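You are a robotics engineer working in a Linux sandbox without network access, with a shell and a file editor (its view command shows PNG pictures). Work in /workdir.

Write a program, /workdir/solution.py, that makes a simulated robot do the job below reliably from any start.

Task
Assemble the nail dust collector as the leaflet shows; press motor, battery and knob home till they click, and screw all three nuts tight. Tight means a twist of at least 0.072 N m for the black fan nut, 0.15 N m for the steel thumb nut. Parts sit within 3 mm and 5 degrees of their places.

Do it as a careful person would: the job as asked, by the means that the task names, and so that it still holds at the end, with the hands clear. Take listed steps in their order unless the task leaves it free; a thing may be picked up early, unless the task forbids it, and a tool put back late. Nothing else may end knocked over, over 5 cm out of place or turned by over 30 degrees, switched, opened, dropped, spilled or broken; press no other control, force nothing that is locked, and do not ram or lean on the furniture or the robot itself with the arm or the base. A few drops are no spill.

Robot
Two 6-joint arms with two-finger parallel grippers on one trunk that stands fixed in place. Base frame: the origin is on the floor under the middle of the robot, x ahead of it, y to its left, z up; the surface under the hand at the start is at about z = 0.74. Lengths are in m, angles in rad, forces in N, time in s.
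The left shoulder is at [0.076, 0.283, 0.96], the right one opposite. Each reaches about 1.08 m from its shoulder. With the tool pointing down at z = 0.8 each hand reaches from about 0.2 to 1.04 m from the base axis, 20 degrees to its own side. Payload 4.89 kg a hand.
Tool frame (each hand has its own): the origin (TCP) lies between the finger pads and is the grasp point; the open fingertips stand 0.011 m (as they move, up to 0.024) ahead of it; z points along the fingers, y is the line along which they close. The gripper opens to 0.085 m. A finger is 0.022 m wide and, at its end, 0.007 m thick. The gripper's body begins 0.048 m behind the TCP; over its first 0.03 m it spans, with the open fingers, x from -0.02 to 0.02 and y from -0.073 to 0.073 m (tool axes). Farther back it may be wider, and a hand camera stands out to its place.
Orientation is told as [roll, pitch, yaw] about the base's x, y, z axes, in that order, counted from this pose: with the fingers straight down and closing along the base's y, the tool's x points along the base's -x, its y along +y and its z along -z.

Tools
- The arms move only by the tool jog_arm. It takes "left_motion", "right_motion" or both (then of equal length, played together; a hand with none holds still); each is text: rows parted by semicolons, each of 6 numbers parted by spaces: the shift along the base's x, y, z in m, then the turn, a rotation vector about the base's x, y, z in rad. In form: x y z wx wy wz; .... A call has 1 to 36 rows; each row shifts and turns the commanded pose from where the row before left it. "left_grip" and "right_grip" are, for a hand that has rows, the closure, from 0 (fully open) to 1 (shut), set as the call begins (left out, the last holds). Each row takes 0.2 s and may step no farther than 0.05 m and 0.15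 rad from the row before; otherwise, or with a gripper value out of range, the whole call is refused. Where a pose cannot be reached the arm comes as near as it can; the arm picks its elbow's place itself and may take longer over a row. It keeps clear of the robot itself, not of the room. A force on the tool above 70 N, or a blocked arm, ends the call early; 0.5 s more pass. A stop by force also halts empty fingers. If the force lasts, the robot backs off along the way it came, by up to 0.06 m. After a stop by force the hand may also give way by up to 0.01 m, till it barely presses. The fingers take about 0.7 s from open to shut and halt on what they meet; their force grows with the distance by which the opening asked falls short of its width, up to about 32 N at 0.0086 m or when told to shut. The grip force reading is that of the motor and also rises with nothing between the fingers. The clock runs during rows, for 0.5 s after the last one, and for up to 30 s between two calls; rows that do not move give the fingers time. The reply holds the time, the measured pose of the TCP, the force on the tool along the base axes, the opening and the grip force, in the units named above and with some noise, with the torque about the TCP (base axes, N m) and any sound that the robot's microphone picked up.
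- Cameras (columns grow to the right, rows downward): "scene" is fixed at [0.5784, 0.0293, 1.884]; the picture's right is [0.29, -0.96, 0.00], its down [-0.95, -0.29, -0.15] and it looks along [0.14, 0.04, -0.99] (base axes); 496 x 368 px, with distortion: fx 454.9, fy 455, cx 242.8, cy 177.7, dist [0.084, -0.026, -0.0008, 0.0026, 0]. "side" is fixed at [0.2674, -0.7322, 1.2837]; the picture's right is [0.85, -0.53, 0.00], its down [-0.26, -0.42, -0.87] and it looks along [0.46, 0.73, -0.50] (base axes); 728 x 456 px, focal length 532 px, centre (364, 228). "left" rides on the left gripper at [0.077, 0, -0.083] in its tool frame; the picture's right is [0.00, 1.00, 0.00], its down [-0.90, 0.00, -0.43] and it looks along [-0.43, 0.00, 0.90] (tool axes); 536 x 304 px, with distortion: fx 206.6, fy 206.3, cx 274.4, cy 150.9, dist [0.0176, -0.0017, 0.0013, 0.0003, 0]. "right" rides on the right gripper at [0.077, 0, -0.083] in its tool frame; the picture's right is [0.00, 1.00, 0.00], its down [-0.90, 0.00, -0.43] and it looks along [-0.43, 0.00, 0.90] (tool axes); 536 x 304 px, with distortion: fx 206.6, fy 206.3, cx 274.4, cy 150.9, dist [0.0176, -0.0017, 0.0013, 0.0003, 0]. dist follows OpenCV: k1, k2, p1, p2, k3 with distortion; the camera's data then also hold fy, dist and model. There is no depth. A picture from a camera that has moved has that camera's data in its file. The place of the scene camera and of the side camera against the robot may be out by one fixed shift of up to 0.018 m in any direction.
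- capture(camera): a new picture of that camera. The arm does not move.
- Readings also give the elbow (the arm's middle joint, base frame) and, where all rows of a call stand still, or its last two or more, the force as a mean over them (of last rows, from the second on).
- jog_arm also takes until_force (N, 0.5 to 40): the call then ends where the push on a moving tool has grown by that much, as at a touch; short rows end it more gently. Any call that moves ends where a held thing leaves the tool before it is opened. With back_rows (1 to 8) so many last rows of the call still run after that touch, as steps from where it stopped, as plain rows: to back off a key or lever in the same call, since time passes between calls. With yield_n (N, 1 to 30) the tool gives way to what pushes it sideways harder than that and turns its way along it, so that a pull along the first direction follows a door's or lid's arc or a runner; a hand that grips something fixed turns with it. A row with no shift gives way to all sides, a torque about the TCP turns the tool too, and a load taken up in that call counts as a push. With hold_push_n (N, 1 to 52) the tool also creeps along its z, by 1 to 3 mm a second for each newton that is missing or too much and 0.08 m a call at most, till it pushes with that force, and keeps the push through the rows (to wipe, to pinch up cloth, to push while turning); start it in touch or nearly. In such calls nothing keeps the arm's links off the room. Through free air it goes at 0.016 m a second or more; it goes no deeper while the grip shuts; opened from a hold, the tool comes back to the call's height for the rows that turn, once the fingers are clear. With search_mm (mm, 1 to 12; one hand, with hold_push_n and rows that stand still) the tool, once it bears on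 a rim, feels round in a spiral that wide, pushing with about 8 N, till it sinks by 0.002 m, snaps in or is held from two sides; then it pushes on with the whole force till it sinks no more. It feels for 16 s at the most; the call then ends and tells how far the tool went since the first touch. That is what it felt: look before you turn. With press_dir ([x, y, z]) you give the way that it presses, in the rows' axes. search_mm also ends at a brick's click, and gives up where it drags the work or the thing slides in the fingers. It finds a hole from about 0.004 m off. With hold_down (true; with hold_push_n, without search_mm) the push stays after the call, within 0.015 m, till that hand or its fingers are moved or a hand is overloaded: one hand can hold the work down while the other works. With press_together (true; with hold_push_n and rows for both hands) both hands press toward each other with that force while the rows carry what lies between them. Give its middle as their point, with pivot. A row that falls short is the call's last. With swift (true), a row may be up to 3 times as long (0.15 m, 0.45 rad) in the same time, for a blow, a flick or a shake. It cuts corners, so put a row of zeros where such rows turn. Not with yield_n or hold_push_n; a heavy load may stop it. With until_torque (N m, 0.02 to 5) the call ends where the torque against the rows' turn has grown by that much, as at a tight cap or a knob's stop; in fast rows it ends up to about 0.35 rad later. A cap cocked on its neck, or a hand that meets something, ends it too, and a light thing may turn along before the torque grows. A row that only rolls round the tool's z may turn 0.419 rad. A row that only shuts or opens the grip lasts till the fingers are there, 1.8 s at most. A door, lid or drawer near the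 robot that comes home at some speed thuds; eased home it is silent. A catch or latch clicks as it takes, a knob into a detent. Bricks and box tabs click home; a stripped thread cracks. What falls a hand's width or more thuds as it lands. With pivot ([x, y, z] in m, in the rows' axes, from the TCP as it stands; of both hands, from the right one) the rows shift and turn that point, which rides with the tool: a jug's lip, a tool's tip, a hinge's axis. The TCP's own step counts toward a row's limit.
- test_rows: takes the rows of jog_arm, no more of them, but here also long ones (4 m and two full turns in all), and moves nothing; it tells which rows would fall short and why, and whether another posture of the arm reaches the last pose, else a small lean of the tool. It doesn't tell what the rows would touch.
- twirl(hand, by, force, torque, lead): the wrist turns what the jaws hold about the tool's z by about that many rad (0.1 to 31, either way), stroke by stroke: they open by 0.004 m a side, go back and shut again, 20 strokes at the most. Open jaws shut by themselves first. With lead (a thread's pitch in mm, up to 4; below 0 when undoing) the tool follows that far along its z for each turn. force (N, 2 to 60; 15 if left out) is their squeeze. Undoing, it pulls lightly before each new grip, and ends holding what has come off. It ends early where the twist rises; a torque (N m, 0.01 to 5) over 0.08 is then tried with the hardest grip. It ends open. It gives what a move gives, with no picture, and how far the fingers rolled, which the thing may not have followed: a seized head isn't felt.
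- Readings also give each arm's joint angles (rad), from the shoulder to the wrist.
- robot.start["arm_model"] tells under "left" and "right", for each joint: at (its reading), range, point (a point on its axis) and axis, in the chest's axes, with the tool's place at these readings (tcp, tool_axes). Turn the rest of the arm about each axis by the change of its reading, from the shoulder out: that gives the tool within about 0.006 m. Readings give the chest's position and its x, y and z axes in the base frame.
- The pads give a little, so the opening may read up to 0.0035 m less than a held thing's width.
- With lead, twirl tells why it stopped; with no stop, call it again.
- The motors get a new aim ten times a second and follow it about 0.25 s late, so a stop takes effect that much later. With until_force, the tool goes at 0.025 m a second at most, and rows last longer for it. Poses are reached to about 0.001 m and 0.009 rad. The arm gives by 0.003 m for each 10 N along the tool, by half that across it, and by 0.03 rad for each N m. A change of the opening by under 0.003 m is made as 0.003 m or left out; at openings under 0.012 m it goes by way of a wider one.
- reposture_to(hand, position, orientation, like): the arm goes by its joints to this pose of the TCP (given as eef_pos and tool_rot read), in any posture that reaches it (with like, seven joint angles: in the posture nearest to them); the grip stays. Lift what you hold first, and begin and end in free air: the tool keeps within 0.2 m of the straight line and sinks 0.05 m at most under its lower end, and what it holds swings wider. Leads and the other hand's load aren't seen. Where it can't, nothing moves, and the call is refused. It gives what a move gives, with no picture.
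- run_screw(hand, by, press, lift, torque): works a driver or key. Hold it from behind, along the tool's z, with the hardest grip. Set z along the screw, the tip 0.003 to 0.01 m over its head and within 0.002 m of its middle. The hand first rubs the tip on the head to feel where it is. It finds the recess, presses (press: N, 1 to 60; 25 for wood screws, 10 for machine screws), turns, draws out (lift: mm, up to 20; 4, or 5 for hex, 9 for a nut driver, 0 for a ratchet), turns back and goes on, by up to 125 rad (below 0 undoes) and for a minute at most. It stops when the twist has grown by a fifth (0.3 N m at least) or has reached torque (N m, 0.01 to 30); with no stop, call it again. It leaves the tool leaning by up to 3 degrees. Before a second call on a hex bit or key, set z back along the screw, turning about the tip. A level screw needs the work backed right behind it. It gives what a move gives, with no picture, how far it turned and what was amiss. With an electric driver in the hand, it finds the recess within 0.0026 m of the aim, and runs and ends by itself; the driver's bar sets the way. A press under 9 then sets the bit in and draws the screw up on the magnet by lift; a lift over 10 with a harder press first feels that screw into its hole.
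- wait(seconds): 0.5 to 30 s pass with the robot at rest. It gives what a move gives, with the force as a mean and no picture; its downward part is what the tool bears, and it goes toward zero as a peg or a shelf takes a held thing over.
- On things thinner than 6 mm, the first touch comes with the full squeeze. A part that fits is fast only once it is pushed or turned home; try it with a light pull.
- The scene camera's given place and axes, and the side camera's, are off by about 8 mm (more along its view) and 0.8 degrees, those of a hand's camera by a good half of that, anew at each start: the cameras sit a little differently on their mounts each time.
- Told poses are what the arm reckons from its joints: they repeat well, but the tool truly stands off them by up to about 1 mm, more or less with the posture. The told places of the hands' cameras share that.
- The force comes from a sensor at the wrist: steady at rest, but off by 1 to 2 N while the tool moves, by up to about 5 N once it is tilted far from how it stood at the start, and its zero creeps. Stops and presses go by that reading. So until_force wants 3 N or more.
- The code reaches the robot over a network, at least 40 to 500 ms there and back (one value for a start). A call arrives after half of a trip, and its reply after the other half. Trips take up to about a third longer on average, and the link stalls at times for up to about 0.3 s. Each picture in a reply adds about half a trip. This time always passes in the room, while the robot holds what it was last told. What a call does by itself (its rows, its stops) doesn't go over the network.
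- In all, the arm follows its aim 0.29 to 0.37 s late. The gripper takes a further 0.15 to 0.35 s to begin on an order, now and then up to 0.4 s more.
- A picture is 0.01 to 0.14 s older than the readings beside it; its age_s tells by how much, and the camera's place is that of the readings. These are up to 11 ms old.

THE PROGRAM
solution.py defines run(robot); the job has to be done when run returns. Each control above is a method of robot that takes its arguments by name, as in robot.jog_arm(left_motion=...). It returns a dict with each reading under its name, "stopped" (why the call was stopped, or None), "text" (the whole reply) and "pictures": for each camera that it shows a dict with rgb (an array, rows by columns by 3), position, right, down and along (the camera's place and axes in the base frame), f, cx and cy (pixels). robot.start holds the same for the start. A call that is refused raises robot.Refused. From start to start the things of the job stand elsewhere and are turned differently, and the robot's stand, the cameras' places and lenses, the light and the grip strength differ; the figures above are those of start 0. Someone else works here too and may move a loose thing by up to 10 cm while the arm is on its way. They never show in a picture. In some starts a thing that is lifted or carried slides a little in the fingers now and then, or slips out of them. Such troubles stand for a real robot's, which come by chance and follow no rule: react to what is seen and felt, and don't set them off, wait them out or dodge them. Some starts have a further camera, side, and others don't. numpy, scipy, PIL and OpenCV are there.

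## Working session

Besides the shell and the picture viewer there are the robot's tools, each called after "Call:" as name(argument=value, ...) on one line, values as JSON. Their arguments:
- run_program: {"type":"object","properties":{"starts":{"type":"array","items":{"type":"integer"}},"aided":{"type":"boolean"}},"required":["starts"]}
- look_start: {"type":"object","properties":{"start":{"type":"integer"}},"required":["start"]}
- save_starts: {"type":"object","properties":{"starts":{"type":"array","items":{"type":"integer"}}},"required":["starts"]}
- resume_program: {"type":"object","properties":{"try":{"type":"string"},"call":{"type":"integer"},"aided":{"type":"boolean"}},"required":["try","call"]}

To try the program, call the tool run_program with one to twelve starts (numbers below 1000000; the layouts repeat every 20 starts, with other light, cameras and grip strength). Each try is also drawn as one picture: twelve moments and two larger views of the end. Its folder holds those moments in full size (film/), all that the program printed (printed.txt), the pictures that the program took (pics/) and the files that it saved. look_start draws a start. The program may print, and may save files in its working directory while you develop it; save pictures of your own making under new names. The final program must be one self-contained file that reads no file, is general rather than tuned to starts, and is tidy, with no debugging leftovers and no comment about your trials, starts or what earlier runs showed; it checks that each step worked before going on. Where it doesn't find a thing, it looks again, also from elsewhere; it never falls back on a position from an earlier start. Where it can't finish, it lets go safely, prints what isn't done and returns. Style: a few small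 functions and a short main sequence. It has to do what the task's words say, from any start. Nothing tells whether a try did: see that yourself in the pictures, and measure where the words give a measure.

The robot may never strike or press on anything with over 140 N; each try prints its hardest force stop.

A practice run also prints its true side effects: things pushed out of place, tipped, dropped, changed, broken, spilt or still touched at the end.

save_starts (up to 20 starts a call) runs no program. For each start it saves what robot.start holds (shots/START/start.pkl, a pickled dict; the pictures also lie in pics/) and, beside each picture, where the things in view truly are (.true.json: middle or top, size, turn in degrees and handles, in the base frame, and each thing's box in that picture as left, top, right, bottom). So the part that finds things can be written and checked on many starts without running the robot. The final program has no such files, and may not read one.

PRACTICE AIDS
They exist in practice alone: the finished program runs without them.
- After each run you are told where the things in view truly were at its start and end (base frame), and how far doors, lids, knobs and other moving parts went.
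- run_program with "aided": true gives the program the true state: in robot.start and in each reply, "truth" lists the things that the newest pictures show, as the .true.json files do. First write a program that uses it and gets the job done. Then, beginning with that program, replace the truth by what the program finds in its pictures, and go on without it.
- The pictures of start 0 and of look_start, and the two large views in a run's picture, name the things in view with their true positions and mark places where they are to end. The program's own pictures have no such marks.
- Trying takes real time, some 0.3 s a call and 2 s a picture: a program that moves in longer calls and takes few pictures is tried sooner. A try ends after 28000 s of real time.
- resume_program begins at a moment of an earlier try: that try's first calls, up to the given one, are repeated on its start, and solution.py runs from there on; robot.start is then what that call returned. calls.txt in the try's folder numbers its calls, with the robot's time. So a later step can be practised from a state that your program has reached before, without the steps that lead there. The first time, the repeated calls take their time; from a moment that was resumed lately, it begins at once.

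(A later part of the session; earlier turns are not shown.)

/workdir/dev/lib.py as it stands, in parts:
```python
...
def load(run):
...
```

```bash
cd /workdir; cat src/50_job.py; cat mk stp lg; cat dev/drops3.py
```

```text
# ---------------------------------------------------------------- taking and setting down

LEAST_PITCH, MOST_PITCH = -0.55, 0.85


@dataclass
class Grasp:
    price: float
    tool: Pose
    width: float
    square: bool = False    # the part is then held as for fitting
    opening: float = OPEN


def righting(kind, lean):
    """The wrist's pitch that stands a load upright, or as nearly as may be; a long one on end leaves room for more."""
    return np.clip(-lean, LEAST_PITCH - 0.35 * (kind.large and lean > 2), MOST_PITCH)


def square_grasps(step, pose):
    period, width, up = step.kind.period, step.width * MM, pose.R[:, 2]
    if pose.tilt < (0.55 if period else 0.1):
        for angle, higher in product(np.arange(0, 6.2, period or math.pi / 12), (0, 3, 6.5)):
            y = pose.R @ turn(Z * (step.across + angle)) @ X
            tcp = pose(Z * ((step.tips + higher) * MM + tip_reach(width)))
            yield Grasp(3 * higher, Pose(tcp, np.c_[np.cross(up, y), y, -up]), width, square=True)


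def slanted_grasps(kind, pose):
    """Grasps for a part that lies askew or in a cramped place, and has to be set down again first."""
    handle, up = kind.shape.solids[kind.handle], pose.R[:, 2]
    centre = pose((handle.min(0) + handle.max(0)) / 2)
    by_its_sides = [(pose.R @ turn(Z * angle) @ X, 25) for angle in np.arange(0, 6.2, kind.period / 2 or math.pi / 12)]
    anyhow = [(y, 300) for y in unit(at(disc(1, sides=24), 0))]
    pitches = LEAST_PITCH + 0.2 * np.arange(9 if kind.large else 8)
    for y, base in by_its_sides + anyhow:
        yaw, width = math.atan2(-y[0], y[1]), np.ptp(pose(handle) @ y)
        for pitch in pitches if abs(y[2]) < 0.3 and width < 0.07 else ():
            R, lean = facing(yaw, pitch), wrap(math.atan2(up @ turn(Z * yaw) @ X, up[2]) - pitch)
            price = base + 40 * abs(y[2]) + 5 * (pitch ** 2 + righting(kind, lean) ** 2)
            price += 120 * max(0, abs(lean + righting(kind, lean)) - 0.25)
            for depth, aside in product((6, 3, 0), (0, -4, 4, -8, 8, -12, 12)):
                tcp = centre + R @ [aside * MM, 0, depth * MM - tip_reach(width)]
                yield Grasp(price + 3 * (6 - depth) + 0.2 * aside ** 2 + 150 * (abs(aside) > 8), Pose(tcp, R), width)


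def leaning(bench, hand, grasp):
    """The grasp itself and, near the wall or the end of the arm's reach, the same with the wrist leaning back."""
    yield grasp
    tool, tips = grasp.tool, grasp.tool(Z * (tip_reach(grasp.width) - 3 * MM))
    for axis, cramped in ((X, hand.leftmost(tool) > bench.wall - 0.015), (-Y, hand.stretch(tool) > REACH)):
        for lean in (0.1, 0.2, 0.35, 0.55) if cramped else ():
            leant = Pose(tips + turn(axis * lean) @ (tool.p - tips), turn(axis * lean) @ tool.R)
            yield Grasp(grasp.price + 20 + 30 * lean + 250 * abs(leant.R[2, 1] - tool.R[2, 1]), leant, grasp.width)


def strain(bench, hand, tool):
    """A price for how near the pose is to the arm's limits and to the wall."""
    yaw = heading(tool.R)
    return (abs(yaw) + 200 * (hand.stretch(tool) > REACH) + 30 * max(0, 10 - (bench.wall - hand.leftmost(tool)) / MM)
            + 1000 * (abs(yaw) > SWING + 0.2 or abs(yaw - hand.bearing(tool)) > 2.9))


def tightness(room, wanted):
    """A price for having less room than is wanted; an overlap rules the pose out."""
    return 100 * max(0, wanted - room) / MM + 1000 * (room < -MM)


def crowding(hand, tool, opening, obstacles):
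    """A price for how near the hand comes to the obstacles on its way to the pose."""
    points = np.vstack([tool(hand_points(opening)), hand.joints(tool) - Z * 0.07])
    points = np.vstack([points - tool.R[:, 2] * back for back in (0, 0.02, 0.045)])
    rooms = [obstacle.clearance(points) for obstacle in obstacles]
    return sum(0.15 * (10 - room / MM) ** 2 + tightness(room, 1.2 * MM) for room in rooms)


def priced(bench, hand, thing, grasp, limit):
    """The grasp with a wide and with a narrow opening, at its whole price, if that may be under the limit."""
    tool, shut = grasp.tool, grasp.tool(hand_points(round(grasp.width, 3)))
    price = grasp.price + strain(bench, hand, tool) + tightness(shut[:, 2].min() - TABLE, 1.2 * MM)
    price += sum(40 for failed in bench.fumbles
                 if math.dist(failed.p, tool.p) < 5 * MM and np.linalg.norm(turn_of(failed.R.T @ tool.R)) < 0.5)
    obstacles = [other for other in bench.fixtures + bench.loose
                 if other is not thing and other.distance(tool.p[None]) < 0.25]
    for gap, extra in ((16 * MM, 0), (8 * MM, 4)) if price < limit else ():
        opening = round(min(grasp.width + gap, OPEN), 3)
        extra += tightness(thing.clearance(tool(hand_points(opening))), 0.5 * MM)
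        yield replace(grasp, price=price + extra + crowding(hand, tool, opening, obstacles), opening=opening)


def best_grasp(bench, hand, step, thing):
    best = Grasp(1000, None, 0)
    for grasp in sorted([*square_grasps(step, thing.pose), *slanted_grasps(step.kind, thing.pose)], key=lambda g: g.price):
        for way in leaning(bench, hand, grasp) if grasp.price < best.price else ():
            best = min([best, *priced(bench, hand, thing, way, best.price)], key=lambda g: g.price)
    if not best.tool:
        raise bench.fumbled(thing, hand.aim, "lies where the fingers can't get at it")
    return best


def take(bench, hand, step, thing):
    """Grips the part, after a last look from just above it; tells whether it is held as for fitting."""
    shape, grasp = thing.kind.shape, best_grasp(bench, hand, step, thing)
    tool, level = grasp.tool, abs(thing.pose.R[2, 2]) > 0.999999
    bench.travel(hand, tool.moved(-tool.R[:, 2] * 0.045), grasp.opening)
    view = hand.look()
    pose = fit([*thing.views, view], shape, thing.pose, RESTING if level else FREELY, (3, 2, 2))
    if edge_match([view], shape, pose) < 0.2:
        raise bench.fumbled(thing, tool, "is not where it was")
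    shift = (pose(shape.middle) - thing.middle) * [1, 1, not level]
    tool = tool.moved(shift)
    hand.go(tool.moved(-tool.R[:, 2] * 0.035))
    if hand.feel(tool, force=6, step=4 * MM):
        raise bench.fumbled(thing, tool, "can't be reached: the fingers met something")
    hand.go(tool)
    hand.set_opening(0)
    if not (grasp.width - 4 * MM if grasp.square else 0.6 * grasp.width) < hand.opening < grasp.width + 4 * MM:
        hand.set_opening(grasp.opening)
        raise bench.fumbled(thing, tool, "was missed")
    middle, R = tool.R.T @ (thing.middle + shift - hand.pose.p) * [1, 0, 1], tool.R.T @ thing.pose.R
    R = turn(np.cross(R[:, 2], unit(R[:, 2] * [1, 0, 1]))) @ R
    hand.load, bench.fumbles = Thing(thing.kind, Pose(middle - R @ shape.middle, R)), []
    bench.forget(thing)
    return grasp.square


def set_down(bench, hand):
    """Stands the load on a free spot, as upright as the wrist can make it."""
    load, opening = hand.load, round(min(hand.opening + 16 * MM, OPEN), 3)
    spot, up = bench.free_spot(load.kind.shape.radius), DOWN @ load.pose.R[:, 2]
    pitch = righting(load.kind, math.atan2(up[0], up[2]))
    tools = [Pose(np.r_[(spot - R @ load.middle)[:2], TABLE - (hand.body() @ R[2]).min()], R)
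             for R in (facing(yaw, pitch) for yaw in np.linspace(-1.5, 1.5, 7))]
    tool = min(tools, key=lambda tool: strain(bench, hand, tool)
               + crowding(hand, tool, opening, bench.fixtures + bench.loose))
    bench.travel(hand, tool.moved(Z * 0.015))
    hand.feel(tool.moved(-Z * 3 * MM), force=4)
    hand.go(hand.aim.moved(Z * 0.5 * MM))
    hand.let_go(16 * MM)
    bench.loose.append(Thing(load.kind, tool @ load.pose))
    hand.go(hand.aim.moved(-tool.R[:, 2] * 0.04), step=0.01)


def tool_over(seat, step):
    return Pose(seat(Z * ((step.tips + step.meets + 10) * MM + tip_reach(step.width * MM))), DOWN)


def fetch(bench, step):
    """Gets the part squarely into a hand that reaches its seat; returns that hand."""
    for _ in range(9):
        thing, goal = bench.whereabouts(step.kind), tool_over(bench.seat(step), step)
        there = Pose(thing.middle, DOWN)
        hand = bench.use(min(bench.hands, key=lambda hand: hand.stretch(there) + 0.2 * (hand.stretch(goal) > REACH)
                             + 10 * max(0, hand.stretch(there) - REACH + 0.04)))
        if not any(view.eye is hand for view in bench.housing.views):
            bench.see_housing(hand)
        thing = bench.inspect(hand, thing)
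        if thing:
            reaches = hand.stretch(goal) <= max(REACH, min(other.stretch(goal) for other in bench.hands))
            if take(bench, hand, step, thing) and reaches:
                return hand
            set_down(bench, hand)
    raise RuntimeError(f"the {step.name} was not found or could not be stood upright")


def draw_near(bench):
    """Where a seat is beyond both arms, slides the housing a little toward the robot by its rim."""
    beyond = max(min(hand.stretch(tool_over(bench.seat(step), step)) for hand in bench.hands) for step in STEPS) - REACH
    if beyond < -5 * MM:
        return
    rim = min((bench.housing.pose(np.array([-10, y, 80]) * MM) for y in (-69.5, 69.5)), key=lambda point: point[0])
    tool = Pose(rim, facing(wrap(bench.housing.pose.yaw, math.pi)))
    room = min(bench.housing.distance(thing.corners + X * 0.045).min() for thing in bench.loose) + 0.04
    shift = -X * np.clip(min(beyond + 0.015, room), 0, 0.04)
    hand = bench.hand
    bench.travel(hand, tool.moved(Z * 0.025), 45 * MM)
    if not hand.feel(tool):
        hand.set_opening(0)
        hand.go(hand.aim.moved(shift), step=3 * MM)
        hand.let_go(16 * MM)
        bench.housing.pose = bench.housing.pose.moved(shift)
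    bench.see_housing(hand)


# ---------------------------------------------------------------- fitting

PROBES = at(np.vstack([[-0.5, 0], disc(1.5, -0.5, sides=6)]), 0)


def check_load(hand, view):
    """Allows for a load that has slid down the fingers; one that has turned or shifted won't do."""
    shape, was = hand.load.kind.shape, view.tool @ hand.load.pose
    along_fingers = [0.15 * MM, 0.15 * MM, 5 * MM, 0.003, 0.003, 0.003]
    slid = max((fit([view], shape, was.moved(-Z * drop * MM), along_fingers, (4, 3, 2, 2)) for drop in (0, 4, 8, 12)),
               key=lambda pose: edge_match([view], shape, pose) - 5 * abs(pose.p[2] - was.p[2]))
    match, free = (edge_match([view], shape, pose) for pose in (slid, fit([view], shape, slid, FREELY)))
    if match < max(0.15, 0.45 * free):
        raise Trouble(f"the {hand.load.kind.name} has shifted in the fingers")
    if was.p[2] - slid.p[2] > 1.5 * MM:
        hand.load.pose = hand.load.pose.moved(Z * (was.p[2] - slid.p[2]))


def seated_tool(bench, hand, step):
    """The tool's pose when the load is in its seat."""
    seat, held = bench.seat(step), hand.load.pose
    yaw, period = SWING if step.twist else 0.0, step.kind.period
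    if period:
        yaw += wrap(seat.yaw - Pose(None, DOWN @ held.R).yaw - yaw, period)
    return Pose(seat.p - facing(yaw) @ held.p, facing(yaw))


def height(hand, tool):
    return (hand.pose.p[2] - tool.p[2]) / MM


def misfit(hand, why):
    """The trouble with a load that won't go on; a two-faced one is then taken to be upside down."""
    if hand.load.kind.two_faced:
        hand.load = hand.load.flipped()
    return Trouble(f"the {hand.load.kind.name} {why}")


def lower(hand, step, tool):
    """Lowers the load from just over its seat until it touches; returns the height at which it did."""
    for _ in range(2):
        hand.go(tool.moved(Z * (step.meets + 5) * MM), step=5 * MM)
    hand.feel(tool.moved(-Z * 3 * MM))
    return height(hand, tool)


def probe_in(hand, step, tool):
    """Tries a nut at one place after another; it is lifted in between, so as not to drag the work."""
    for aside in PROBES @ tool.R.T:
        if lower(hand, step, tool.moved(aside)) > step.rests + 2:
            hand.push(5)
        if height(hand, tool) < step.rests + 2.4:
            return
        hand.go(hand.aim.moved(Z * 6 * MM))


def search_in(hand, step, tool):
    if step.rests + 2 < lower(hand, step, tool) < step.meets - 2.5:
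        hand.push(12 if step.click else 7)
    if height(hand, tool) > step.rests + 2:
        hand.push(12 if step.click else 5, search_mm=4)


def bring_in(bench, hand, step):
    """Lowers the load into its guide, feeling round for it if need be; returns the seated tool pose."""
    for attempt in range(3):
        bench.travel(hand, seated_tool(bench, hand, step).moved(Z * (step.meets + 18) * MM))
        view = hand.look()
        check_load(hand, view)
        view.blank(view.tool(hand.load.corners))
        if step.kind.shape.radius < 0.06 and not (
                bench.refit_housing([view, *bench.housing.views * (not attempt)], 0.25) or bench.refit_housing([view], 0.33)):
            raise Trouble("the housing is not where it was")
        tool = seated_tool(bench, hand, step)
        if step.click:
            hand.sounds.clear()
        (probe_in if step.twist and attempt < 2 else search_in)(hand, step, tool)
        if step.twist and height(hand, tool) < 1.8:
            raise misfit(hand, "slides over the thread")
        if height(hand, tool) < step.rests + 2.4:
            return tool
        hand.go(hand.aim.moved(Z * (step.meets + 18 - height(hand, tool)) * MM), step=4 * MM)
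    raise misfit(hand, "does not find its way in")


def press_home(hand):
    """Presses down what the fingers hold until a catch takes and stays shut; tells whether it did."""
    for force in (30, 45, 45):
        hand.press(force)
        if hand.sounds[-1:] == ["snap"]:
            load = hand.let_go()
            if hand.sounds[-1] == "snap":
                return True
            hand.set_opening(0)
            hand.load = load
    return False


def press_motor_again(hand):
    """From the fan nut, reaches down to the impeller's hub and presses the motor home through it."""
    hand.set_opening(34 * MM)
    hand.feel(hand.aim.moved(-Z * 15 * MM))
    hand.set_opening(0)
    if not press_home(hand):
        hand.let_go()
        print("The motor's catch may be open.")


def tighten(hand, step, zero):
    """Turns the nut on in small steps until the twist is well over its due; tells whether it got there."""
    felt = [0, 0, 0]
    while len(felt) < 24 and sorted(felt)[-3] < 1.5 * step.twist and (len(felt) < 12 or max(felt) > 0.06):
        hand.roll(0.7 * step.twist)
        felt.append(hand.twist - zero)
    return sorted(felt)[-3] > 1.1 * step.twist


def screw(hand, step, tool):
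    """Runs the nut down stroke by stroke, bearing on it and following its sideways pull, and tightens it."""
    axis = hand.pose(hand.load.pose.p)
    grip = Pose(np.r_[axis[:2], tool(hand.load.pose.p)[2] + (step.tips + 2.5) * MM + tip_reach(step.width * MM)], tool.R)
    for _ in range(18):
        seated = hand.roll(heading(hand.aim.R) + SWING, until_torque=0.08, hold_push_n=10, yield_n=2)
        grip = grip.moved((hand.pose.p - grip.p) * [0.5, 0.5, 0])
        hand.let_go()
        hand.go(Pose(grip.p, facing(heading(hand.aim.R))))
        hand.roll(heading(hand.aim.R) - SWING)
        hand.go(grip)
        zero = hand.rest_twist() if seated else 0
        hand.set_opening(0)
        if abs(hand.opening - step.width * MM) > 3 * MM:
            hand.set_opening((step.width + 8) * MM)
            raise Trouble(f"the {step.name} is off its thread", Thing(step.kind, upright(*axis)))
        if seated and tighten(hand, step, zero):
            hand.let_go()
            return
    if hand.feel(grip.moved(Z * 0.012), force=4):
        print(f"The {step.name} is on its thread but may not be tight.")
        hand.let_go()
        return
    hand.load = Thing(step.kind, grip.inverse() @ upright(*axis))
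    raise misfit(hand, "does not take the thread")


def check_place(bench, hand, step):
    """Looks at a part that lies loosely in its place, and takes it again if it is off."""
    shape = step.kind.shape
    views, seat = bench.see_housing(hand, step.seated(shape.solids)), bench.seat(step)
    starts = [seat.turned(Z * yaw) for yaw in (np.arange(0, step.kind.period, 0.15) if step.kind.period < 1 else [0])]
    pose = max((fit(views, shape, start, FREELY) for start in starts), key=lambda pose: edge_match(views, shape, pose))
    off = seat.inverse() @ pose
    if edge_match(views, shape, pose) < 0.25:
        raise Trouble(f"the {step.name} is not in its place")
    if np.linalg.norm(off.p[:2]) > 2.4 * MM or off.p[2] > 4 * MM or off.tilt > 0.07:
        take(bench, hand, step, Thing(step.kind, pose, views=views))
        raise Trouble(f"the {step.name} sat askew")


def back_off(bench, trouble):
    """Gets the hand out of what it was doing, and stands its load on the table."""
    hand, bench.housing.views = bench.hand, ()
    bench.loose += filter(None, [trouble.dropped])
    hand.jog([STILL] * 3)
    if hand.load:
        set_down(bench, hand)
    elif hand.aim.p[2] < OVER_ALL:
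        hand.go(hand.aim.moved(-hand.aim.R[:, 2] * 0.02), step=5 * MM)


def put_in(bench, hand, step):
    tool = seated_tool(bench, hand, step)
    on_its_thread = step.twist and math.dist(hand.pose.p, tool.p) < 7 * MM
    if not on_its_thread:
        tool = bring_in(bench, hand, step)
    if step.twist:
        screw(hand, step, tool)
    elif not step.click:
        hand.let_go()
        return check_place(bench, hand, step)
    elif not press_home(hand):
        raise misfit(hand, "does not click")
    if step.name == "fan_nut" and hand.sounds[-1:] == ["pop"]:
        press_motor_again(hand)
    bench.see_housing(hand)


def install(bench, step):
    last = None
    for _ in range(12):
        try:
            if last:
                back_off(bench, last)
            put_in(bench, fetch(bench, step), step)
            return bench.record(step)
        except Trouble as trouble:
            last = trouble
    raise last


def finish(bench):
    """Lets go of anything still held and takes the hands away."""
    for hand in sorted(bench.hands, key=lambda hand: hand is not bench.hand) * 2:
        try:
            if hand.load:
                set_down(bench, hand)
            bench.park(hand)
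        except Trouble as trouble:
            print(f"While clearing the {hand.side} hand: {trouble}.")


def run(robot):
    bench = Bench(robot)
    try:
        bench.get_to_know()
        draw_near(bench)
        for step in STEPS:
            install(bench, step)
    except Exception as trouble:
        print(f"Stopped: {trouble}. Not fitted:", ", ".join(step.name for step in STEPS[len(bench.done):]))
    finish(bench)
#!/bin/bash
cd /workdir; cat src/[0-9]*.py "$@" > solution.py; python3 -m py_compile solution.py
#!/bin/bash
# stp run stepindex(1..10)
awk -v k=$2 '/install =====/{n++} n==k' /workdir/runs/$1/log.txt | sed "s/ cpu[0-9]*//; s/{'until_torque': 0.08}/roll/; s/{'until_force': /feel{/; s/'hold_push_n': /push /; s/; the commanded pose is now the measured one//; s/  */ /g" | cut -c1-${W:-200}
#!/bin/bash
# lg run from to  (call numbers)
awk -v a=$2 -v b=$3 '{ if (match($0,/^[0-9]+@/)) n=substr($0,1,RLENGTH-1)+0; if (n>=a && n<=b) print }' /workdir/runs/$1/log.txt | sed "s/ cpu[0-9]*//; s/{'until_torque': 0.08}/roll/; s/{'until_force': /feel{/; s/'hold_push_n': /push /; s/  */ /g" | cut -c1-${W:-190}


# ================= development: short trial of the pad's righting and of a nut left on its thread
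def overturn(b,step):
    hand=fetch(b,step); spot=b.free_spot(.1)
    b.travel(hand,Pose(spot+Z*.12,facing(RNG.uniform(-1.3,1.3),0))); yaw=heading(hand.aim.R)
    for _ in range(3):
        hand.go(Pose(spot+Z*.04,facing(yaw))); hand.feel(hand.aim.moved(-Z*.015),force=4); break
    load=hand.let_go(16*MM); P=hand.pose@load.pose; hand.go(hand.aim.moved(Z*.05))
    t=Thing(load.kind,upright(*P.p[:2],TABLE,P.yaw)); b.loose.append(t)
    gs=[g for g in slanted_grasps(step.kind,t.pose) if g.tool.R[2,2]>-.67 and g.tool.R[2,0]>0 and g.width<.06]
    g=min((q for g in gs for q in priced(b,hand,t,replace(g,price=g.price/20),900)),key=lambda g:g.price); log('flip price',g.price)
    b.travel(hand,g.tool.moved(-g.tool.R[:,2]*.045),.072); hand.go(g.tool,step=.004); hand.set_opening(0)
    hand.load=Thing(step.kind,hand.pose.inverse()@t.pose); b.forget(t)
    global righting; r=righting; righting=lambda k,l:-.9
    try: set_down(b,hand)
    finally: righting=r
    log('DROP',step.name,'0/0 over',np.zeros(3))
del STEPS[3:8]; del STEPS[4:]
MODES={2:'thread'}
```

```bash
cd /workdir; cat dev/debug.py | head -80; ls runs/028_start101; W=220 ./stp 028_start101 4 | head -150
```

```text
# ================= development logging only
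import pickle, time, traceback, re
np.set_printoptions(suppress=True,precision=1,linewidth=170)
NOW=[0.]; NV=[0]; TRUTH={}; NCALL=[0]; LOGF=open('log.txt','w')
def log(*a): print('%d@%.0f'%(NCALL[0],NOW[0]),*a,file=LOGF,flush=True)
def fmt(p): return '%s y%.1f t%.1f'%(p.p*1e3,np.degrees(p.yaw),np.degrees(p.tilt))
def th(t): return 'None' if t is None else '%s %s s%.2f'%(t.kind.name,fmt(t.pose),t.score)
CAP=[2300]; LOUD=[0]
class Cap(BaseException): pass
class Spy:
    def __init__(s,r): s.r=r
    def __getattr__(s,k): return getattr(s.r,k)
    def capture(s,**kw):
        NCALL[0]+=1; r=s.r.capture(**kw); s.last=r; return r
    def jog_arm(s,**kw):
        NCALL[0]+=1
        if NOW[0]>CAP[0]: raise Cap()
        try: r=s.r.jog_arm(**kw)
        except Exception as e: log('REFUSED',e,str(kw)[:300]); raise
        NOW[0]=r['time_s']; side='left' if 'left_motion' in kw else 'right'; o={k:v for k,v in kw.items() if 'motion' not in k and 'grip' not in k}
        if o or r['stopped'] or r.get('heard') or LOUD[0]:
            extra=[l for l in r['text'].split('\n') if 'went since' in l]
            log('   ',side[0],o,np.array(r[side+'_eef_pos'])*1e3,'yaw %.2f'%r[side+'_tool_rot'][2],'F',np.array(r[side+'_wrist_force']),'T',np.array(r[side+'_wrist_torque'])*100,'w %.1f ff %.0f'%(r[side+'_grip_width']*1e3,r[side+'_finger_force']),'HEARD '+str(r['heard']) if r.get('heard') else '',re.sub(r'stopped in row (\d+) \(.*?\): ',r'r\1 ',re.sub('the force on the tool changed.*','touch',re.sub('the torque grew.*','torque',r['stopped'] or '')))[:110],*extra)
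        return r
_look=Hand.look
def look(self):
    v=_look(self); v.n=NV[0]; NV[0]+=1
    pickle.dump(dict(rgb=v.rgb,told=(v.told.p,v.told.R),f=v.f,centre=v.centre,dist=v.dist,opening=self.opening,side=self.side,white=self.white,mount=(self.mount.p,self.mount.R),time=NOW[0],call=NCALL[0],truth=self.robot.last.get('truth'),load=self.load and (self.load.kind.name,self.load.pose.p,self.load.pose.R)),open('view%03d.pkl'%v.n,'wb'))
    return v
Hand.look=look
_tinit=Trouble.__init__
def tinit(s,*a): _tinit(s,*a); log('TROUBLE',a[0],*[th(x) for x in a[1:]]); 'was dropped' in str(a[0]) or print('%d@%.0f'%(NCALL[0],NOW[0]),str(a[0])[:70],end='; ')
Trouble.__init__=tinit
def spy(owner,name,before=None,after=None):
    f=owner[name] if isinstance(owner,dict) else getattr(owner,name)
    def g(*a,**k):
        if before: log(name,before(*a,**k))
        t0=time.process_time(); r=f(*a,**k)
        if after: log(name,'->',after(r,*a,**k),'v%d cpu%.0f'%(NV[0]-1,time.process_time()-t0))
        return r
    owner.__setitem__(name,g) if isinstance(owner,dict) else setattr(owner,name,g)
G=globals()
spy(Bench,'find_housing',after=lambda r,b,h:th(b.housing))
spy(Bench,'calibrate',after=lambda r,b,h:'True %s m%.2f mount %s %s'%(fmt(b.housing.pose),r,h.mount.p*1e3,turn_of(h.mount.R)*1e3))
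spy(Bench,'refit_housing',after=lambda r,b,vs,l,c=():'%s %s %s'%(r,fmt(b.housing.pose),['%.2f'%edge_match([v],b.housing.kind.shape.behind([*c]),b.housing.pose) for v in vs]))
spy(Bench,'take_stock',after=lambda r,b,vs:'\n      '.join(th(t) for t in [b.leaflet,*b.boards,*b.loose]))
spy(Bench,'inspect',after=lambda r,b,h,t:h.side+' '+th(r))
spy(Bench,'find_wall',after=lambda r,b,h:b.wall)
spy(Bench,'free_spot',after=lambda r,*a:r*1e3)
spy(G,'install',before=lambda b,s:'=========== '+s.name)
spy(G,'best_grasp',after=lambda r,b,h,s,t:'price %.0f sq %d wall %.0f str %.0f %s head %.2f tilt %.2f w%.0f o%.0f room %s'%(r.price,r.square,min(999,(b.wall-h.leftmost(r.tool))*1e3),h.stretch(r.tool)*1e3,r.tool.p*1e3,heading(r.tool.R),np.arccos(min(1,-r.tool.R[2,2])),r.width*1e3,r.opening*1e3,{x.kind.name:round(float(x.clearance(r.tool(hand_points(r.opening)))*1e3),1) for x in b.fixtures+b.loose if x is not t and x.clearance(r.tool(hand_points(r.opening)))<.01}))
spy(Bench,'search',after=lambda r,b,vs,t:th(r))
spy(G,'take',after=lambda r,b,h,s,t:'w %.1f held %s'%(h.opening*1e3,fmt(Pose(np.zeros(3),DOWN)@h.load.pose)))
def _cl(h,v):
    S=h.load.kind.shape; was=v.tool@h.load.pose; fr=fit([v],S,was,FREELY); sl=fit([v],S,was,[0.15*MM,0.15*MM,5*MM,.003,.003,.003],(4,3,2,2))
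    return 'v%d was %.2f slid %.2f dz %.1f free %.2f d %s t%.1f'%(v.n,edge_match([v],S,was),edge_match([v],S,sl),(sl.p[2]-was.p[2])*1e3,edge_match([v],S,fr),(fr.p-was.p)*1e3,np.degrees(fr.tilt))
spy(G,'check_load',before=_cl)
spy(G,'bring_in',after=lambda r,b,h,s:'goal %s off %s'%(r.p*1e3,(h.pose.p-r.p)*1e3))
spy(G,'set_down',before=lambda b,h:h.side)
spy(G,'draw_near',after=lambda r,b:fmt(b.housing.pose))
_roll=Hand.roll; FELT=[]
def roll(s,a,**k):
    r=_roll(s,a,**k)
    if 0<a<.2 and not k: FELT.append(round(s.twist*100))
    return r
Hand.roll=roll
def _ti(r,h,s,z):
    o='%s zero %.3f %s'%(r,z,FELT); print(s.name,sorted(FELT)[-3:],end='; '); FELT.clear(); return o
spy(G,'tighten',after=_ti)
def _ip(r,b,h,s):
    seat,S,vs=b.seat(s),s.kind.shape,b.housing.views
    p=max((fit(vs,S,seat.turned(Z*y),FREELY) for y in (np.arange(0,.78,.15) if s.name=='impeller' else [0])),key=lambda p:edge_match(vs,S,p)); return '%s m%.2f'%(fmt(seat.inverse()@p),edge_match(vs,S,p))
spy(G,'check_place',after=_ip)
spy(G,'lower',after=lambda r,h,s,t:'%.1f at %s'%(r,(h.pose.p-t.p)[:2]*1e3))
def _guard(owner,name):
    f=owner[name] if isinstance(owner,dict) else getattr(owner,name)
    def g(*a,**k):
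        try: return f(*a,**k)
calls.txt
film
film.png
log.txt
pics
printed.txt
solution.py
view000.pkl
view001.pkl
view002.pkl
view003.pkl
view004.pkl
view005.pkl
view006.pkl
view007.pkl
view008.pkl
view009.pkl
view010.pkl
view011.pkl
view012.pkl
view013.pkl
view014.pkl
view015.pkl
view016.pkl
view017.pkl
view018.pkl
view019.pkl
view020.pkl
view021.pkl
view022.pkl
view023.pkl
view024.pkl
view025.pkl
view026.pkl
view027.pkl
view028.pkl
view029.pkl
view030.pkl
view031.pkl
view032.pkl
view033.pkl
view034.pkl
view035.pkl
view036.pkl
view037.pkl
view038.pkl
view039.pkl
view040.pkl
view041.pkl
view042.pkl
view043.pkl
view044.pkl
view045.pkl
view046.pkl
view047.pkl
view048.pkl
view049.pkl
view050.pkl
view051.pkl
view052.pkl
view053.pkl
view054.pkl
view055.pkl
view056.pkl
view057.pkl
view058.pkl
view059.pkl
view060.pkl
view061.pkl
view062.pkl
view063.pkl
view064.pkl
view065.pkl
view066.pkl
view067.pkl
view068.pkl
view069.pkl
view070.pkl
view071.pkl
view072.pkl
view073.pkl
view074.pkl
view075.pkl
view076.pkl
view077.pkl
view078.pkl
view079.pkl
view080.pkl
view081.pkl
view082.pkl
view083.pkl
view084.pkl
view085.pkl
view086.pkl
view087.pkl
view088.pkl
view089.pkl
view090.pkl
view091.pkl
view092.pkl
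view093.pkl
view094.pkl
view095.pkl
view096.pkl
view097.pkl
view098.pkl
view099.pkl
view100.pkl
view101.pkl
view102.pkl
view103.pkl
view104.pkl
view105.pkl
view106.pkl
view107.pkl
view108.pkl
view109.pkl
view110.pkl
view111.pkl
view112.pkl
view113.pkl
view114.pkl
view115.pkl
view116.pkl
view117.pkl
view118.pkl
view119.pkl
view120.pkl
317@621 install =========== pad
328@637 search -> pad [509.4 -0.7 769.6] y-138.1 t179.5 s0.63 v75
338@668 search -> pad [509.2 -1.2 768.7] y91.6 t178.5 s0.63 v78
338@668 inspect -> right pad [509.2 -1.2 768.7] y91.6 t178.5 s0.63 v78
338@668 best_grasp -> price 171 sq 0 wall 571 str 686 [519.6 -1.6 763.4] head -0.00 tilt 0.85 w56 o72 room {} v78
343@677 r feel{6} [520.2 -0.7 763.7] yaw -0.00 F [ 1.8 -1.8 -0.3] T [ 18. 20. -16.] w 72.5 ff 0 
345@680 take -> w 56.0 held [-11.3 0. -4.7] y-90.0 t131.3 v79
345@680 set_down right
345@680 free_spot -> [551.1 -0.8 740. ] v79
348@688 r feel{4} [540.6 -1. 798.6] yaw -0.00 F [1.5 1.2 1.1] T [ -5. 20. -15.] w 56.0 ff 24 r12 touch
362@710 search -> pad [623.2 -1.2 768.5] y-80.3 t178.4 s0.64 v82
372@736 search -> pad [622.9 -1.4 768.4] y-91.8 t178.6 s0.62 v85
372@736 inspect -> right pad [622.9 -1.4 768.4] y-91.8 t178.6 s0.62 v85
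372@736 best_grasp -> price 206 sq 0 wall 571 str 701 [624.4 -1.9 774.2] head -0.01 tilt 0.50 w56 o72 room {'housing': 3.1} v85
377@744 r feel{6} [624.9 -0.6 775.8] yaw 0.00 F [ 1.1 -1.2 -0.4] T [17. 18. -5.] w 72.5 ff 0 
379@747 take -> w 56.0 held [ 1.6 0. -6.7] y90.1 t151.4 v86
379@747 set_down right
379@747 free_spot -> [551.1 -0.8 740. ] v86
382@757 r feel{4} [531.1 -1.1 793.6] yaw -0.00 F [1.2 1.8 1.6] T [-13. 23. -17.] w 56.0 ff 24 r13 touch
396@778 search -> pad [601.7 -1.7 768.2] y-83.5 t178.2 s0.60 v89
406@806 search -> pad [601.5 -1.7 768.4] y-75.5 t178.5 s0.60 v92
406@806 inspect -> right pad [601.5 -1.7 768.4] y-75.5 t178.5 s0.60 v92
406@806 best_grasp -> price 197 sq 0 wall 572 str 683 [607. -2.4 767.2] head -0.02 tilt 0.50 w56 o72 room {'housing': 1.9} v92
411@829 r feel{6} [607.1 -0.6 767.8] yaw -0.01 F [ 0.8 -1. -0.4] T [15. 13. -4.] w 72.0 ff 0 
413@832 take -> w 56.0 held [-5.2 0. -1.6] y90.2 t151.1 v93
413@832 set_down right
413@832 free_spot -> [551.1 -0.8 740. ] v93
416@841 r feel{4} [539. -0.7 802. ] yaw 0.00 F [1.3 0.9 0.8] T [ -6. 14. -11.] w 56.0 ff 23 r9 touch
430@862 search -> pad [597.6 -1.8 768.3] y-94.6 t178.3 s0.59 v96
440@891 search -> pad [597.3 -1.6 768.8] y-86.8 t178.5 s0.61 v99
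440@891 inspect -> right pad [597.3 -1.6 768.8] y-86.8 t178.5 s0.61 v99
440@891 best_grasp -> price 199 sq 0 wall 571 str 684 [603.3 -2. 772.6] head 0.00 tilt 0.50 w55 o71 room {'housing': 7.4} v99
445@914 r feel{6} [603.4 -1.1 773.9] yaw -0.00 F [ 0.8 -1.3 -0.8] T [18. 17. -8.] w 71.2 ff 0 
447@917 take -> w 56.0 held [-3.2 0. -6.1] y90.0 t151.3 v100
447@917 set_down right
447@917 free_spot -> [551.1 -0.8 740. ] v100
450@925 r feel{4} [534.4 -0.8 797.2] yaw -0.00 F [1.4 1. 0.6] T [ -5. 14. -13.] w 56.0 ff 24 r13 touch
464@947 search -> pad [597.1 -1.1 768.5] y-79.9 t178.2 s0.59 v103
474@974 search -> pad [596.6 -0.8 769.6] y-86.1 t179.2 s0.63 v106
474@974 inspect -> right pad [596.6 -0.8 769.6] y-86.1 t179.2 s0.63 v106
474@974 best_grasp -> price 196 sq 0 wall 570 str 684 [604.8 -0.9 770. ] head -0.00 tilt 0.50 w55 o71 room {'housing': 4.7} v106
479@998 r feel{6} [605. -0.7 769.7] yaw -0.01 F [ 1.5 -1.6 -1. ] T [23. 27. -9.] w 71.2 ff 0 
481@1001 take -> w 56.0 held [-7.1 0. -3.8] y-90.0 t150.6 v107
481@1001 set_down right
481@1001 free_spot -> [551.1 -0.8 740. ] v107
484@1009 r feel{4} [538.5 -0.3 798.8] yaw 0.00 F [1.9 0.8 0.9] T [ -7. 18. -11.] w 56.0 ff 24 r12 touch
498@1030 search -> pad [597.7 -0.8 768.9] y95.3 t178.4 s0.61 v110
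508@1058 search -> pad [597.8 -1. 768.6] y94.0 t178.7 s0.63 v113
508@1058 inspect -> right pad [597.8 -1. 768.6] y94.0 t178.7 s0.63 v113
508@1058 best_grasp -> price 198 sq 0 wall 570 str 684 [603.8 -1.4 772.4] head -0.00 tilt 0.50 w56 o72 room {'housing': 7.2} v113
513@1067 r feel{6} [604.1 -1.1 773.7] yaw 0.00 F [ 1.3 -1.4 -0.6] T [ 20. 23. -10.] w 72.5 ff 0 
515@1070 take -> w 56.0 held [-2.7 0. -6.3] y-90.0 t151.3 v114
515@1070 set_down right
515@1070 free_spot -> [551.1 -0.8 740. ] v114
518@1078 r feel{4} [534. -1. 797.3] yaw -0.01 F [1.6 1.1 0.4] T [ -7. 11. -13.] w 56.0 ff 24 r12 touch
532@1099 search -> pad [595.6 -0.7 769.7] y21.1 t178.9 s0.57 v117
542@1127 search -> pad [595.6 -0.6 769.2] y70.8 t178.8 s0.61 v120
542@1127 inspect -> right pad [595.6 -0.6 769.2] y70.8 t178.8 s0.61 v120
542@1127 best_grasp -> price 191 sq 0 wall 569 str 684 [601.4 -0.5 768.1] head 0.01 tilt 0.50 w56 o72 room {'housing': 2.9} v120
543@1127 FAILED pad
543@1127 TROUBLE giving up
```

```bash
cd /workdir; cat > /tmp/tr.py <<'E'
import pickle,glob,sys,numpy as np
for run in sys.argv[1:]:
    last={}
    print('==',run)
    for f in sorted(glob.glob(f'/workdir/runs/{run}/view*.pkl')):
        d=pickle.load(open(f,'rb')); T=d.get('truth') or []
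        if isinstance(T,dict): T=T.get('things',T)
        for t in T:
            n=t.get('name'); p=np.array(t.get('middle') or t.get('top') or [0,0,0]); a=t.get('turn_deg',t.get('turn',0))
            if n in last and n not in('',) and (np.linalg.norm(p-last[n][0])>.004) and any(k in n for k in ('grille','battery','housing','filter','knob','leaf','thumb')):
                print(f[-11:],'call',d['call'],'prev',last[n][2],n,(last[n][0]*1e3).round(),'->',(p*1e3).round(),last[n][1],a)
            last[n]=(p,a,d['call'])
E
./py /tmp/tr.py 028_start101 028_start104 028_start97; for s in 101 104 97; do W=200 ./stp 028_start$s 3 | tail -22; echo; done
```

```text
== 028_start101
== 028_start104
== 028_start97
221@413 l {'until_torque': 0.08, push 10, 'yield_n': 2} [780.8 70.5 810.4] yaw -2.35 F [ 0.4 -0.9 7.8] T [12. 9. 2.] w 20.0 ff 23 
227@426 l {'until_torque': 0.08, push 10, 'yield_n': 2} [780.8 70.4 809.6] yaw -2.35 F [ 1.1 0.5 10.2] T [ 8. 12. -1.] w 19.5 ff 24 
233@441 l {'until_torque': 0.08, push 10, 'yield_n': 2} [780. 69.8 810.6] yaw -2.34 F [-1.6 -1.6 11.1] T [-6. 0. 0.] w 19.5 ff 24 
239@454 l {'until_torque': 0.08, push 10, 'yield_n': 2} [780.4 70.4 810.5] yaw -2.35 F [-0.1 0.3 10.2] T [ 3. 9. -1.] w 19.5 ff 24 
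245@468 l {'until_torque': 0.08, push 10, 'yield_n': 2} [780.7 70.5 809.5] yaw -2.35 F [-0.4 -0.5 10.7] T [15. 1. 0.] w 19.5 ff 24 
251@483 l {'until_torque': 0.08, push 10, 'yield_n': 2} [780.5 70.4 810.7] yaw -2.35 F [-0.8 0. 10.7] T [-8. -7. -1.] w 19.5 ff 24 
257@496 l {'until_torque': 0.08, push 10, 'yield_n': 2} [780.9 70. 811.3] yaw -0.27 F [-0.6 1. -0.1] T [ 1. -7. -6.] w 19.5 ff 23 r9 torque
271@513 tighten -> True zero -0.010 [6, 7, 10, 11, 12] v64
277@524 refit_housing -> True [770.3 29.8 740. ] y-104.1 t0.0 ['0.70', '0.72'] v66
282@536 refit_housing -> True [770. 29.2 740. ] y-104.2 t0.0 ['0.71', '0.78'] v68
292@552 search -> pad [ 752.9 -341.8 748. ] y-78.5 t0.0 s0.57 v71
292@552 inspect -> right pad [ 752.9 -341.8 748. ] y-78.5 t0.0 s0.57 v71
292@552 best_grasp -> price 0 sq 1 wall 909 str 587 [ 752.9 -341.8 777.7] head 0.20 tilt 0.00 w56 o72 room {} v71
297@574 r feel{6} [ 753.1 -341.7 777.5] yaw 0.20 F [-0.1 0.3 -0.2] T [-3. 2. 0.] w 72.5 ff 0 
299@578 take -> w 56.0 held [ -0.1 0. -29.6] y-90.0 t0.0 v72
299@578 free_spot -> [570. 89.2 740. ] v72
304@592 r feel{4} [570.5 90.3 775.7] yaw -0.94 F [0.5 0.1 0.3] T [ 4. 13. 0.] w 56.0 ff 24 r6 touch
306@596 flip price 2.88974019890998
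311@608 set_down right
311@608 free_spot -> [551.1 -0.8 740. ] v72
314@616 r feel{4} [538.5 -1.2 799.5] yaw 0.00 F [1.6 0.8 1.2] T [ -3. 17. -10.] w 56.0 ff 23 r9 touch
317@621 DROP pad 0/0 over [0. 0. 0.]

323@695 l {'until_torque': 0.08, push 10, 'yield_n': 2} [595.4 35.8 810.9] yaw -2.35 F [-1.7 -1.8 10.2] T [-8. 18. 1.] w 20.0 ff 43 
329@709 l {'until_torque': 0.08, push 10, 'yield_n': 2} [595.4 36.2 811.2] yaw -0.22 F [-0.8 0.7 0.5] T [ -6. -10. -9.] w 20.0 ff 43 r9 torque
343@730 tighten -> True zero 0.003 [1, 10, 12, 13, 13] v60
346@737 l feel{5} [595.6 36.1 796.9] yaw 2.10 F [-0.6 0.6 -0.3] T [-8. -8. 0.] w 34.3 ff 0 
348@742 l {push 30} [595.6 36.4 795. ] yaw 2.10 F [-8.2 5.7 30.9] T [ 2. 21. 2.] w 25.9 ff 42 HEARD snap 
349@745 l {push 4} [595.6 36.4 795.1] yaw 2.10 F [-1.9 1.6 4.1] T [ -5. -10. 1.] w 25.9 ff 43 
355@758 refit_housing -> False [594.4 -7.8 740. ] y-88.2 t0.0 ['0.44', '0.14'] v62
361@766 find_housing -> housing [594. -7.4 740. ] y-88.0 t0.0 s0.75 v65
365@776 refit_housing -> True [593.5 -5.8 740. ] y-88.1 t0.0 ['0.28', '0.70'] v67
370@788 refit_housing -> True [596.9 -6.3 740. ] y-88.2 t0.0 ['0.59', '0.75'] v69
380@806 search -> pad [ 641.2 -419.2 748. ] y-18.2 t0.0 s0.44 v72
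380@806 inspect -> right pad [ 641.2 -419.2 748. ] y-18.2 t0.0 s0.44 v72
380@806 best_grasp -> price 1 sq 1 wall 970 str 469 [ 641.2 -419.2 777.7] head 1.25 tilt 0.00 w56 o72 room {} v72
385@831 r feel{6} [ 641.3 -419.4 777.8] yaw 1.25 F [ 0.1 -0.2 -0.9] T [ 3. 3. -2.] w 72.4 ff 0 
387@835 take -> w 55.9 held [ 0.2 0. -29.7] y-90.0 t0.0 v73
387@835 free_spot -> [396.9 -6.3 740. ] v73
392@851 r feel{4} [396.7 -6.7 770.1] yaw -0.78 F [-0.1 0. 0.6] T [ 6. 2. -3.] w 55.9 ff 42 r10 touch
394@855 flip price 3.97684065358846
399@872 set_down right
399@872 free_spot -> [388. 3.7 740. ] v73
402@882 r feel{4} [376.9 3. 796.7] yaw -0.00 F [-0.1 -0.2 0. ] T [11. -7. -4.] w 55.9 ff 42 r13 touch
405@888 DROP pad 0/0 over [0. 0. 0.]

232@436 l {'until_torque': 0.08, push 10, 'yield_n': 2} [824.7 70. 810.3] yaw -2.35 F [-1.7 1.2 10. ] T [ 5. -11. 0.] w 20.0 ff 40 HEARD pop 
233@439 l {} [824.7 70. 810.3] yaw -2.35 F [-0.4 0. 0.9] T [-2. -2. -2.] w 28.4 ff 0 HEARD snap 
238@450 l {'until_torque': 0.08, push 10, 'yield_n': 2} [824.2 69.6 811.3] yaw -2.35 F [-3.3 -0.2 10.3] T [ 4. 7. -2.] w 20.0 ff 40 
244@464 l {'until_torque': 0.08, push 10, 'yield_n': 2} [824.7 70.3 810.4] yaw -2.35 F [ 0.4 -1.5 9.3] T [-1. -9. 0.] w 20.0 ff 40 
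250@479 l {'until_torque': 0.08, push 10, 'yield_n': 2} [824.4 70.1 810.5] yaw -2.35 F [-0.2 0.1 9.1] T [-16. -3. 0.] w 20.0 ff 39 
256@494 l {'until_torque': 0.08, push 10, 'yield_n': 2} [824.5 69.7 810.6] yaw -2.35 F [-1. -0.2 9.4] T [ 4. -7. -2.] w 20.0 ff 40 
262@506 l {'until_torque': 0.08, push 10, 'yield_n': 2} [824.9 70.4 810.2] yaw -0.16 F [-0.8 0. 1.1] T [ 10. -10. -9.] w 20.0 ff 40 r8 torque
278@527 tighten -> True zero -0.015 [6, 6, 8, 9, 12, 14, 14] v63
284@538 refit_housing -> True [831.4 28.4 740. ] y-80.0 t0.0 ['0.72', '0.69'] v65
289@550 refit_housing -> True [832.2 29.1 740. ] y-80.0 t0.0 ['0.74', '0.79'] v67
299@567 search -> pad [ 927.5 -360.7 748. ] y-123.8 t0.0 s0.59 v70
299@567 inspect -> right pad [ 927.5 -360.7 748. ] y-123.8 t0.0 s0.59 v70
299@567 best_grasp -> price 1 sq 1 wall 928 str 762 [ 927.5 -360.7 777.7] head -0.59 tilt 0.00 w56 o72 room {} v70
304@590 r feel{6} [ 927.5 -360.4 777.2] yaw -0.58 F [0.1 0. 0.3] T [-2. 3. 2.] w 72.4 ff 0 
306@593 take -> w 56.0 held [ 0.3 0. -29.5] y-90.0 t0.0 v71
306@593 free_spot -> [632.2 -50.9 740. ] v71
311@608 r feel{4} [632.7 -50.7 769.6] yaw -0.77 F [-0.1 0.1 0.4] T [-2. -3. 1.] w 56.0 ff 40 r10 touch
313@611 flip price 2.3842424999787504
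318@624 set_down right
318@624 free_spot -> [623.4 -0.9 740. ] v71
321@634 r feel{4} [612.6 -0.3 796. ] yaw -0.00 F [-2.6 -0.8 1.7] T [ 8. -11. 3.] w 56.0 ff 39 r13 touch
324@639 DROP pad 0/0 over [0. 0. 0.]
```

```bash
cd /workdir; ./py - <<'E'
import pickle
d=pickle.load(open('/workdir/runs/028_start101/view075.pkl','rb')); print(str(d['truth'])[:1500])
E
cat runs/028_start101/printed.txt | tail -20; cat py; grep -n "take_stock" -A14 runs/028_start101/log.txt | head -30
```

```text
[{'name': 'dust collector housing', 'centre': [0.775, 0.044, 0.79], 'size': [0.224, 0.164, 0.1], 'yaw': -102.0, 'tilt': 0, 'foot_top_z': [0.74, 0.84]}, {'name': 'fan impeller', 'centre': [0.784, 0.085, 0.769], 'size': [0.104, 0.104, 0.026], 'yaw': -103.0, 'tilt': 0, 'foot_top_z': [0.756, 0.782]}, {'name': 'pleated filter', 'centre': [0.912, 0.441, 0.759], 'size': [0.124, 0.124, 0.024], 'yaw': 62.0, 'tilt': 5, 'foot_top_z': [0.74, 0.779]}, {'name': 'copper grille', 'centre': [0.801, -0.179, 0.764], 'size': [0.14, 0.164, 0.033], 'yaw': -131.0, 'tilt': 0, 'foot_top_z': [0.748, 0.781]}, {'name': 'wrist pad', 'centre': [0.51, -0.001, 0.754], 'size': [0.056, 0.096, 0.029], 'yaw': -90.0, 'tilt': 180, 'foot_top_z': [0.74, 0.769]}, {'name': 'fan motor', 'centre': [0.783, 0.085, 0.77], 'size': [0.038, 0.038, 0.045], 'yaw': -12.0, 'tilt': 0, 'foot_top_z': [0.747, 0.792]}, {'name': 'black fan nut', 'centre': [0.783, 0.085, 0.789], 'size': [0.02, 0.02, 0.014], 'yaw': 111.0, 'tilt': 0, 'foot_top_z': [0.782, 0.796]}, {'name': 'steel thumb nut', 'centre': [0.651, -0.169, 0.754], 'size': [0.024, 0.024, 0.013], 'yaw': -78.0, 'tilt': 0, 'foot_top_z': [0.748, 0.761]}, {'name': 'steel thumb nut', 'centre': [0.498, -0.356, 0.747], 'size': [0.024, 0.024, 0.013], 'yaw': 173.0, 'tilt': 0, 'foot_top_z': [0.74, 0.753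]}, {'name': 'battery pack', 'centre': [0.615, -0.282, 0.766], 'size': [0.038, 0.06, 0.044], 'yaw': 17.0, 'tilt': 14, 'foot_top_z': [0.74, 0.791]}, {'name': 'speed knob', 'centre': [0.746, 
motor ok 84; impeller ok 53; 140@256 the fan_nut can't be reached: the fingers met something; 160@292 the fan_nut can't be reached: the fingers met something; fan_nut [10, 11, 12]; fan_nut ok 292; pad FAILED 
543@1127 giving up; END 121 views 240 MB
#!/bin/bash
PYTHONPATH=$PYTHONPATH:/workdir/dev:/workdir exec python3 "$@"
5:63@95 take_stock -> leaflet [931.8 -18.4 740. ] y-88.0 t0.0 s0.38
6-      board [ 772.5 -251.9  740. ] y0.1 t0.0 s0.62
7-      board [772.8 332.2 740. ] y0.0 t0.0 s0.63
8-      impeller [834.8 264.  748. ] y1.2 t0.0 s0.68
9-      pad [ 752.4 -342.   748. ] y-78.4 t0.0 s0.49
10-      motor [712.8 443.2 748. ] y155.9 t0.0 s0.60
11-      fan_nut [756.4 315.  740. ] y-0.1 t0.0 s0.59 v27 cpu12
12-63@95 draw_near -> [770.7  29.4 740. ] y-104.5 t0.0 v27 cpu0
13-63@95 install =========== motor
14-73@132 search -> motor [713.5 443.1 748. ] y155.5 t0.0 s0.55 v30 cpu4
15-73@132 inspect -> left motor [713.5 443.1 748. ] y155.5 t0.0 s0.55 v30 cpu4
16-73@132 best_grasp -> price 0 sq 1 wall 48 str 543 [713.5 443.1 778.7] head -0.43 tilt 0.00 w38 o54 room {} v30 cpu0
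17-78@144     l {'until_force': 6} [713.3 443.4 778. ] yaw -0.43 F [ 0.5 -0.5 -0.6] T [8. 4. 2.] w 54.5 ff 0  
18-80@147 take -> w 38.0 held [  0.3   0.  -30.2] y-180.0 t0.0 v31 cpu0
19-84@156 check_load v32 was 0.19 slid 0.29 dz -0.9 free 0.43 d [-3.4  1.1  3.2] t5.0
```

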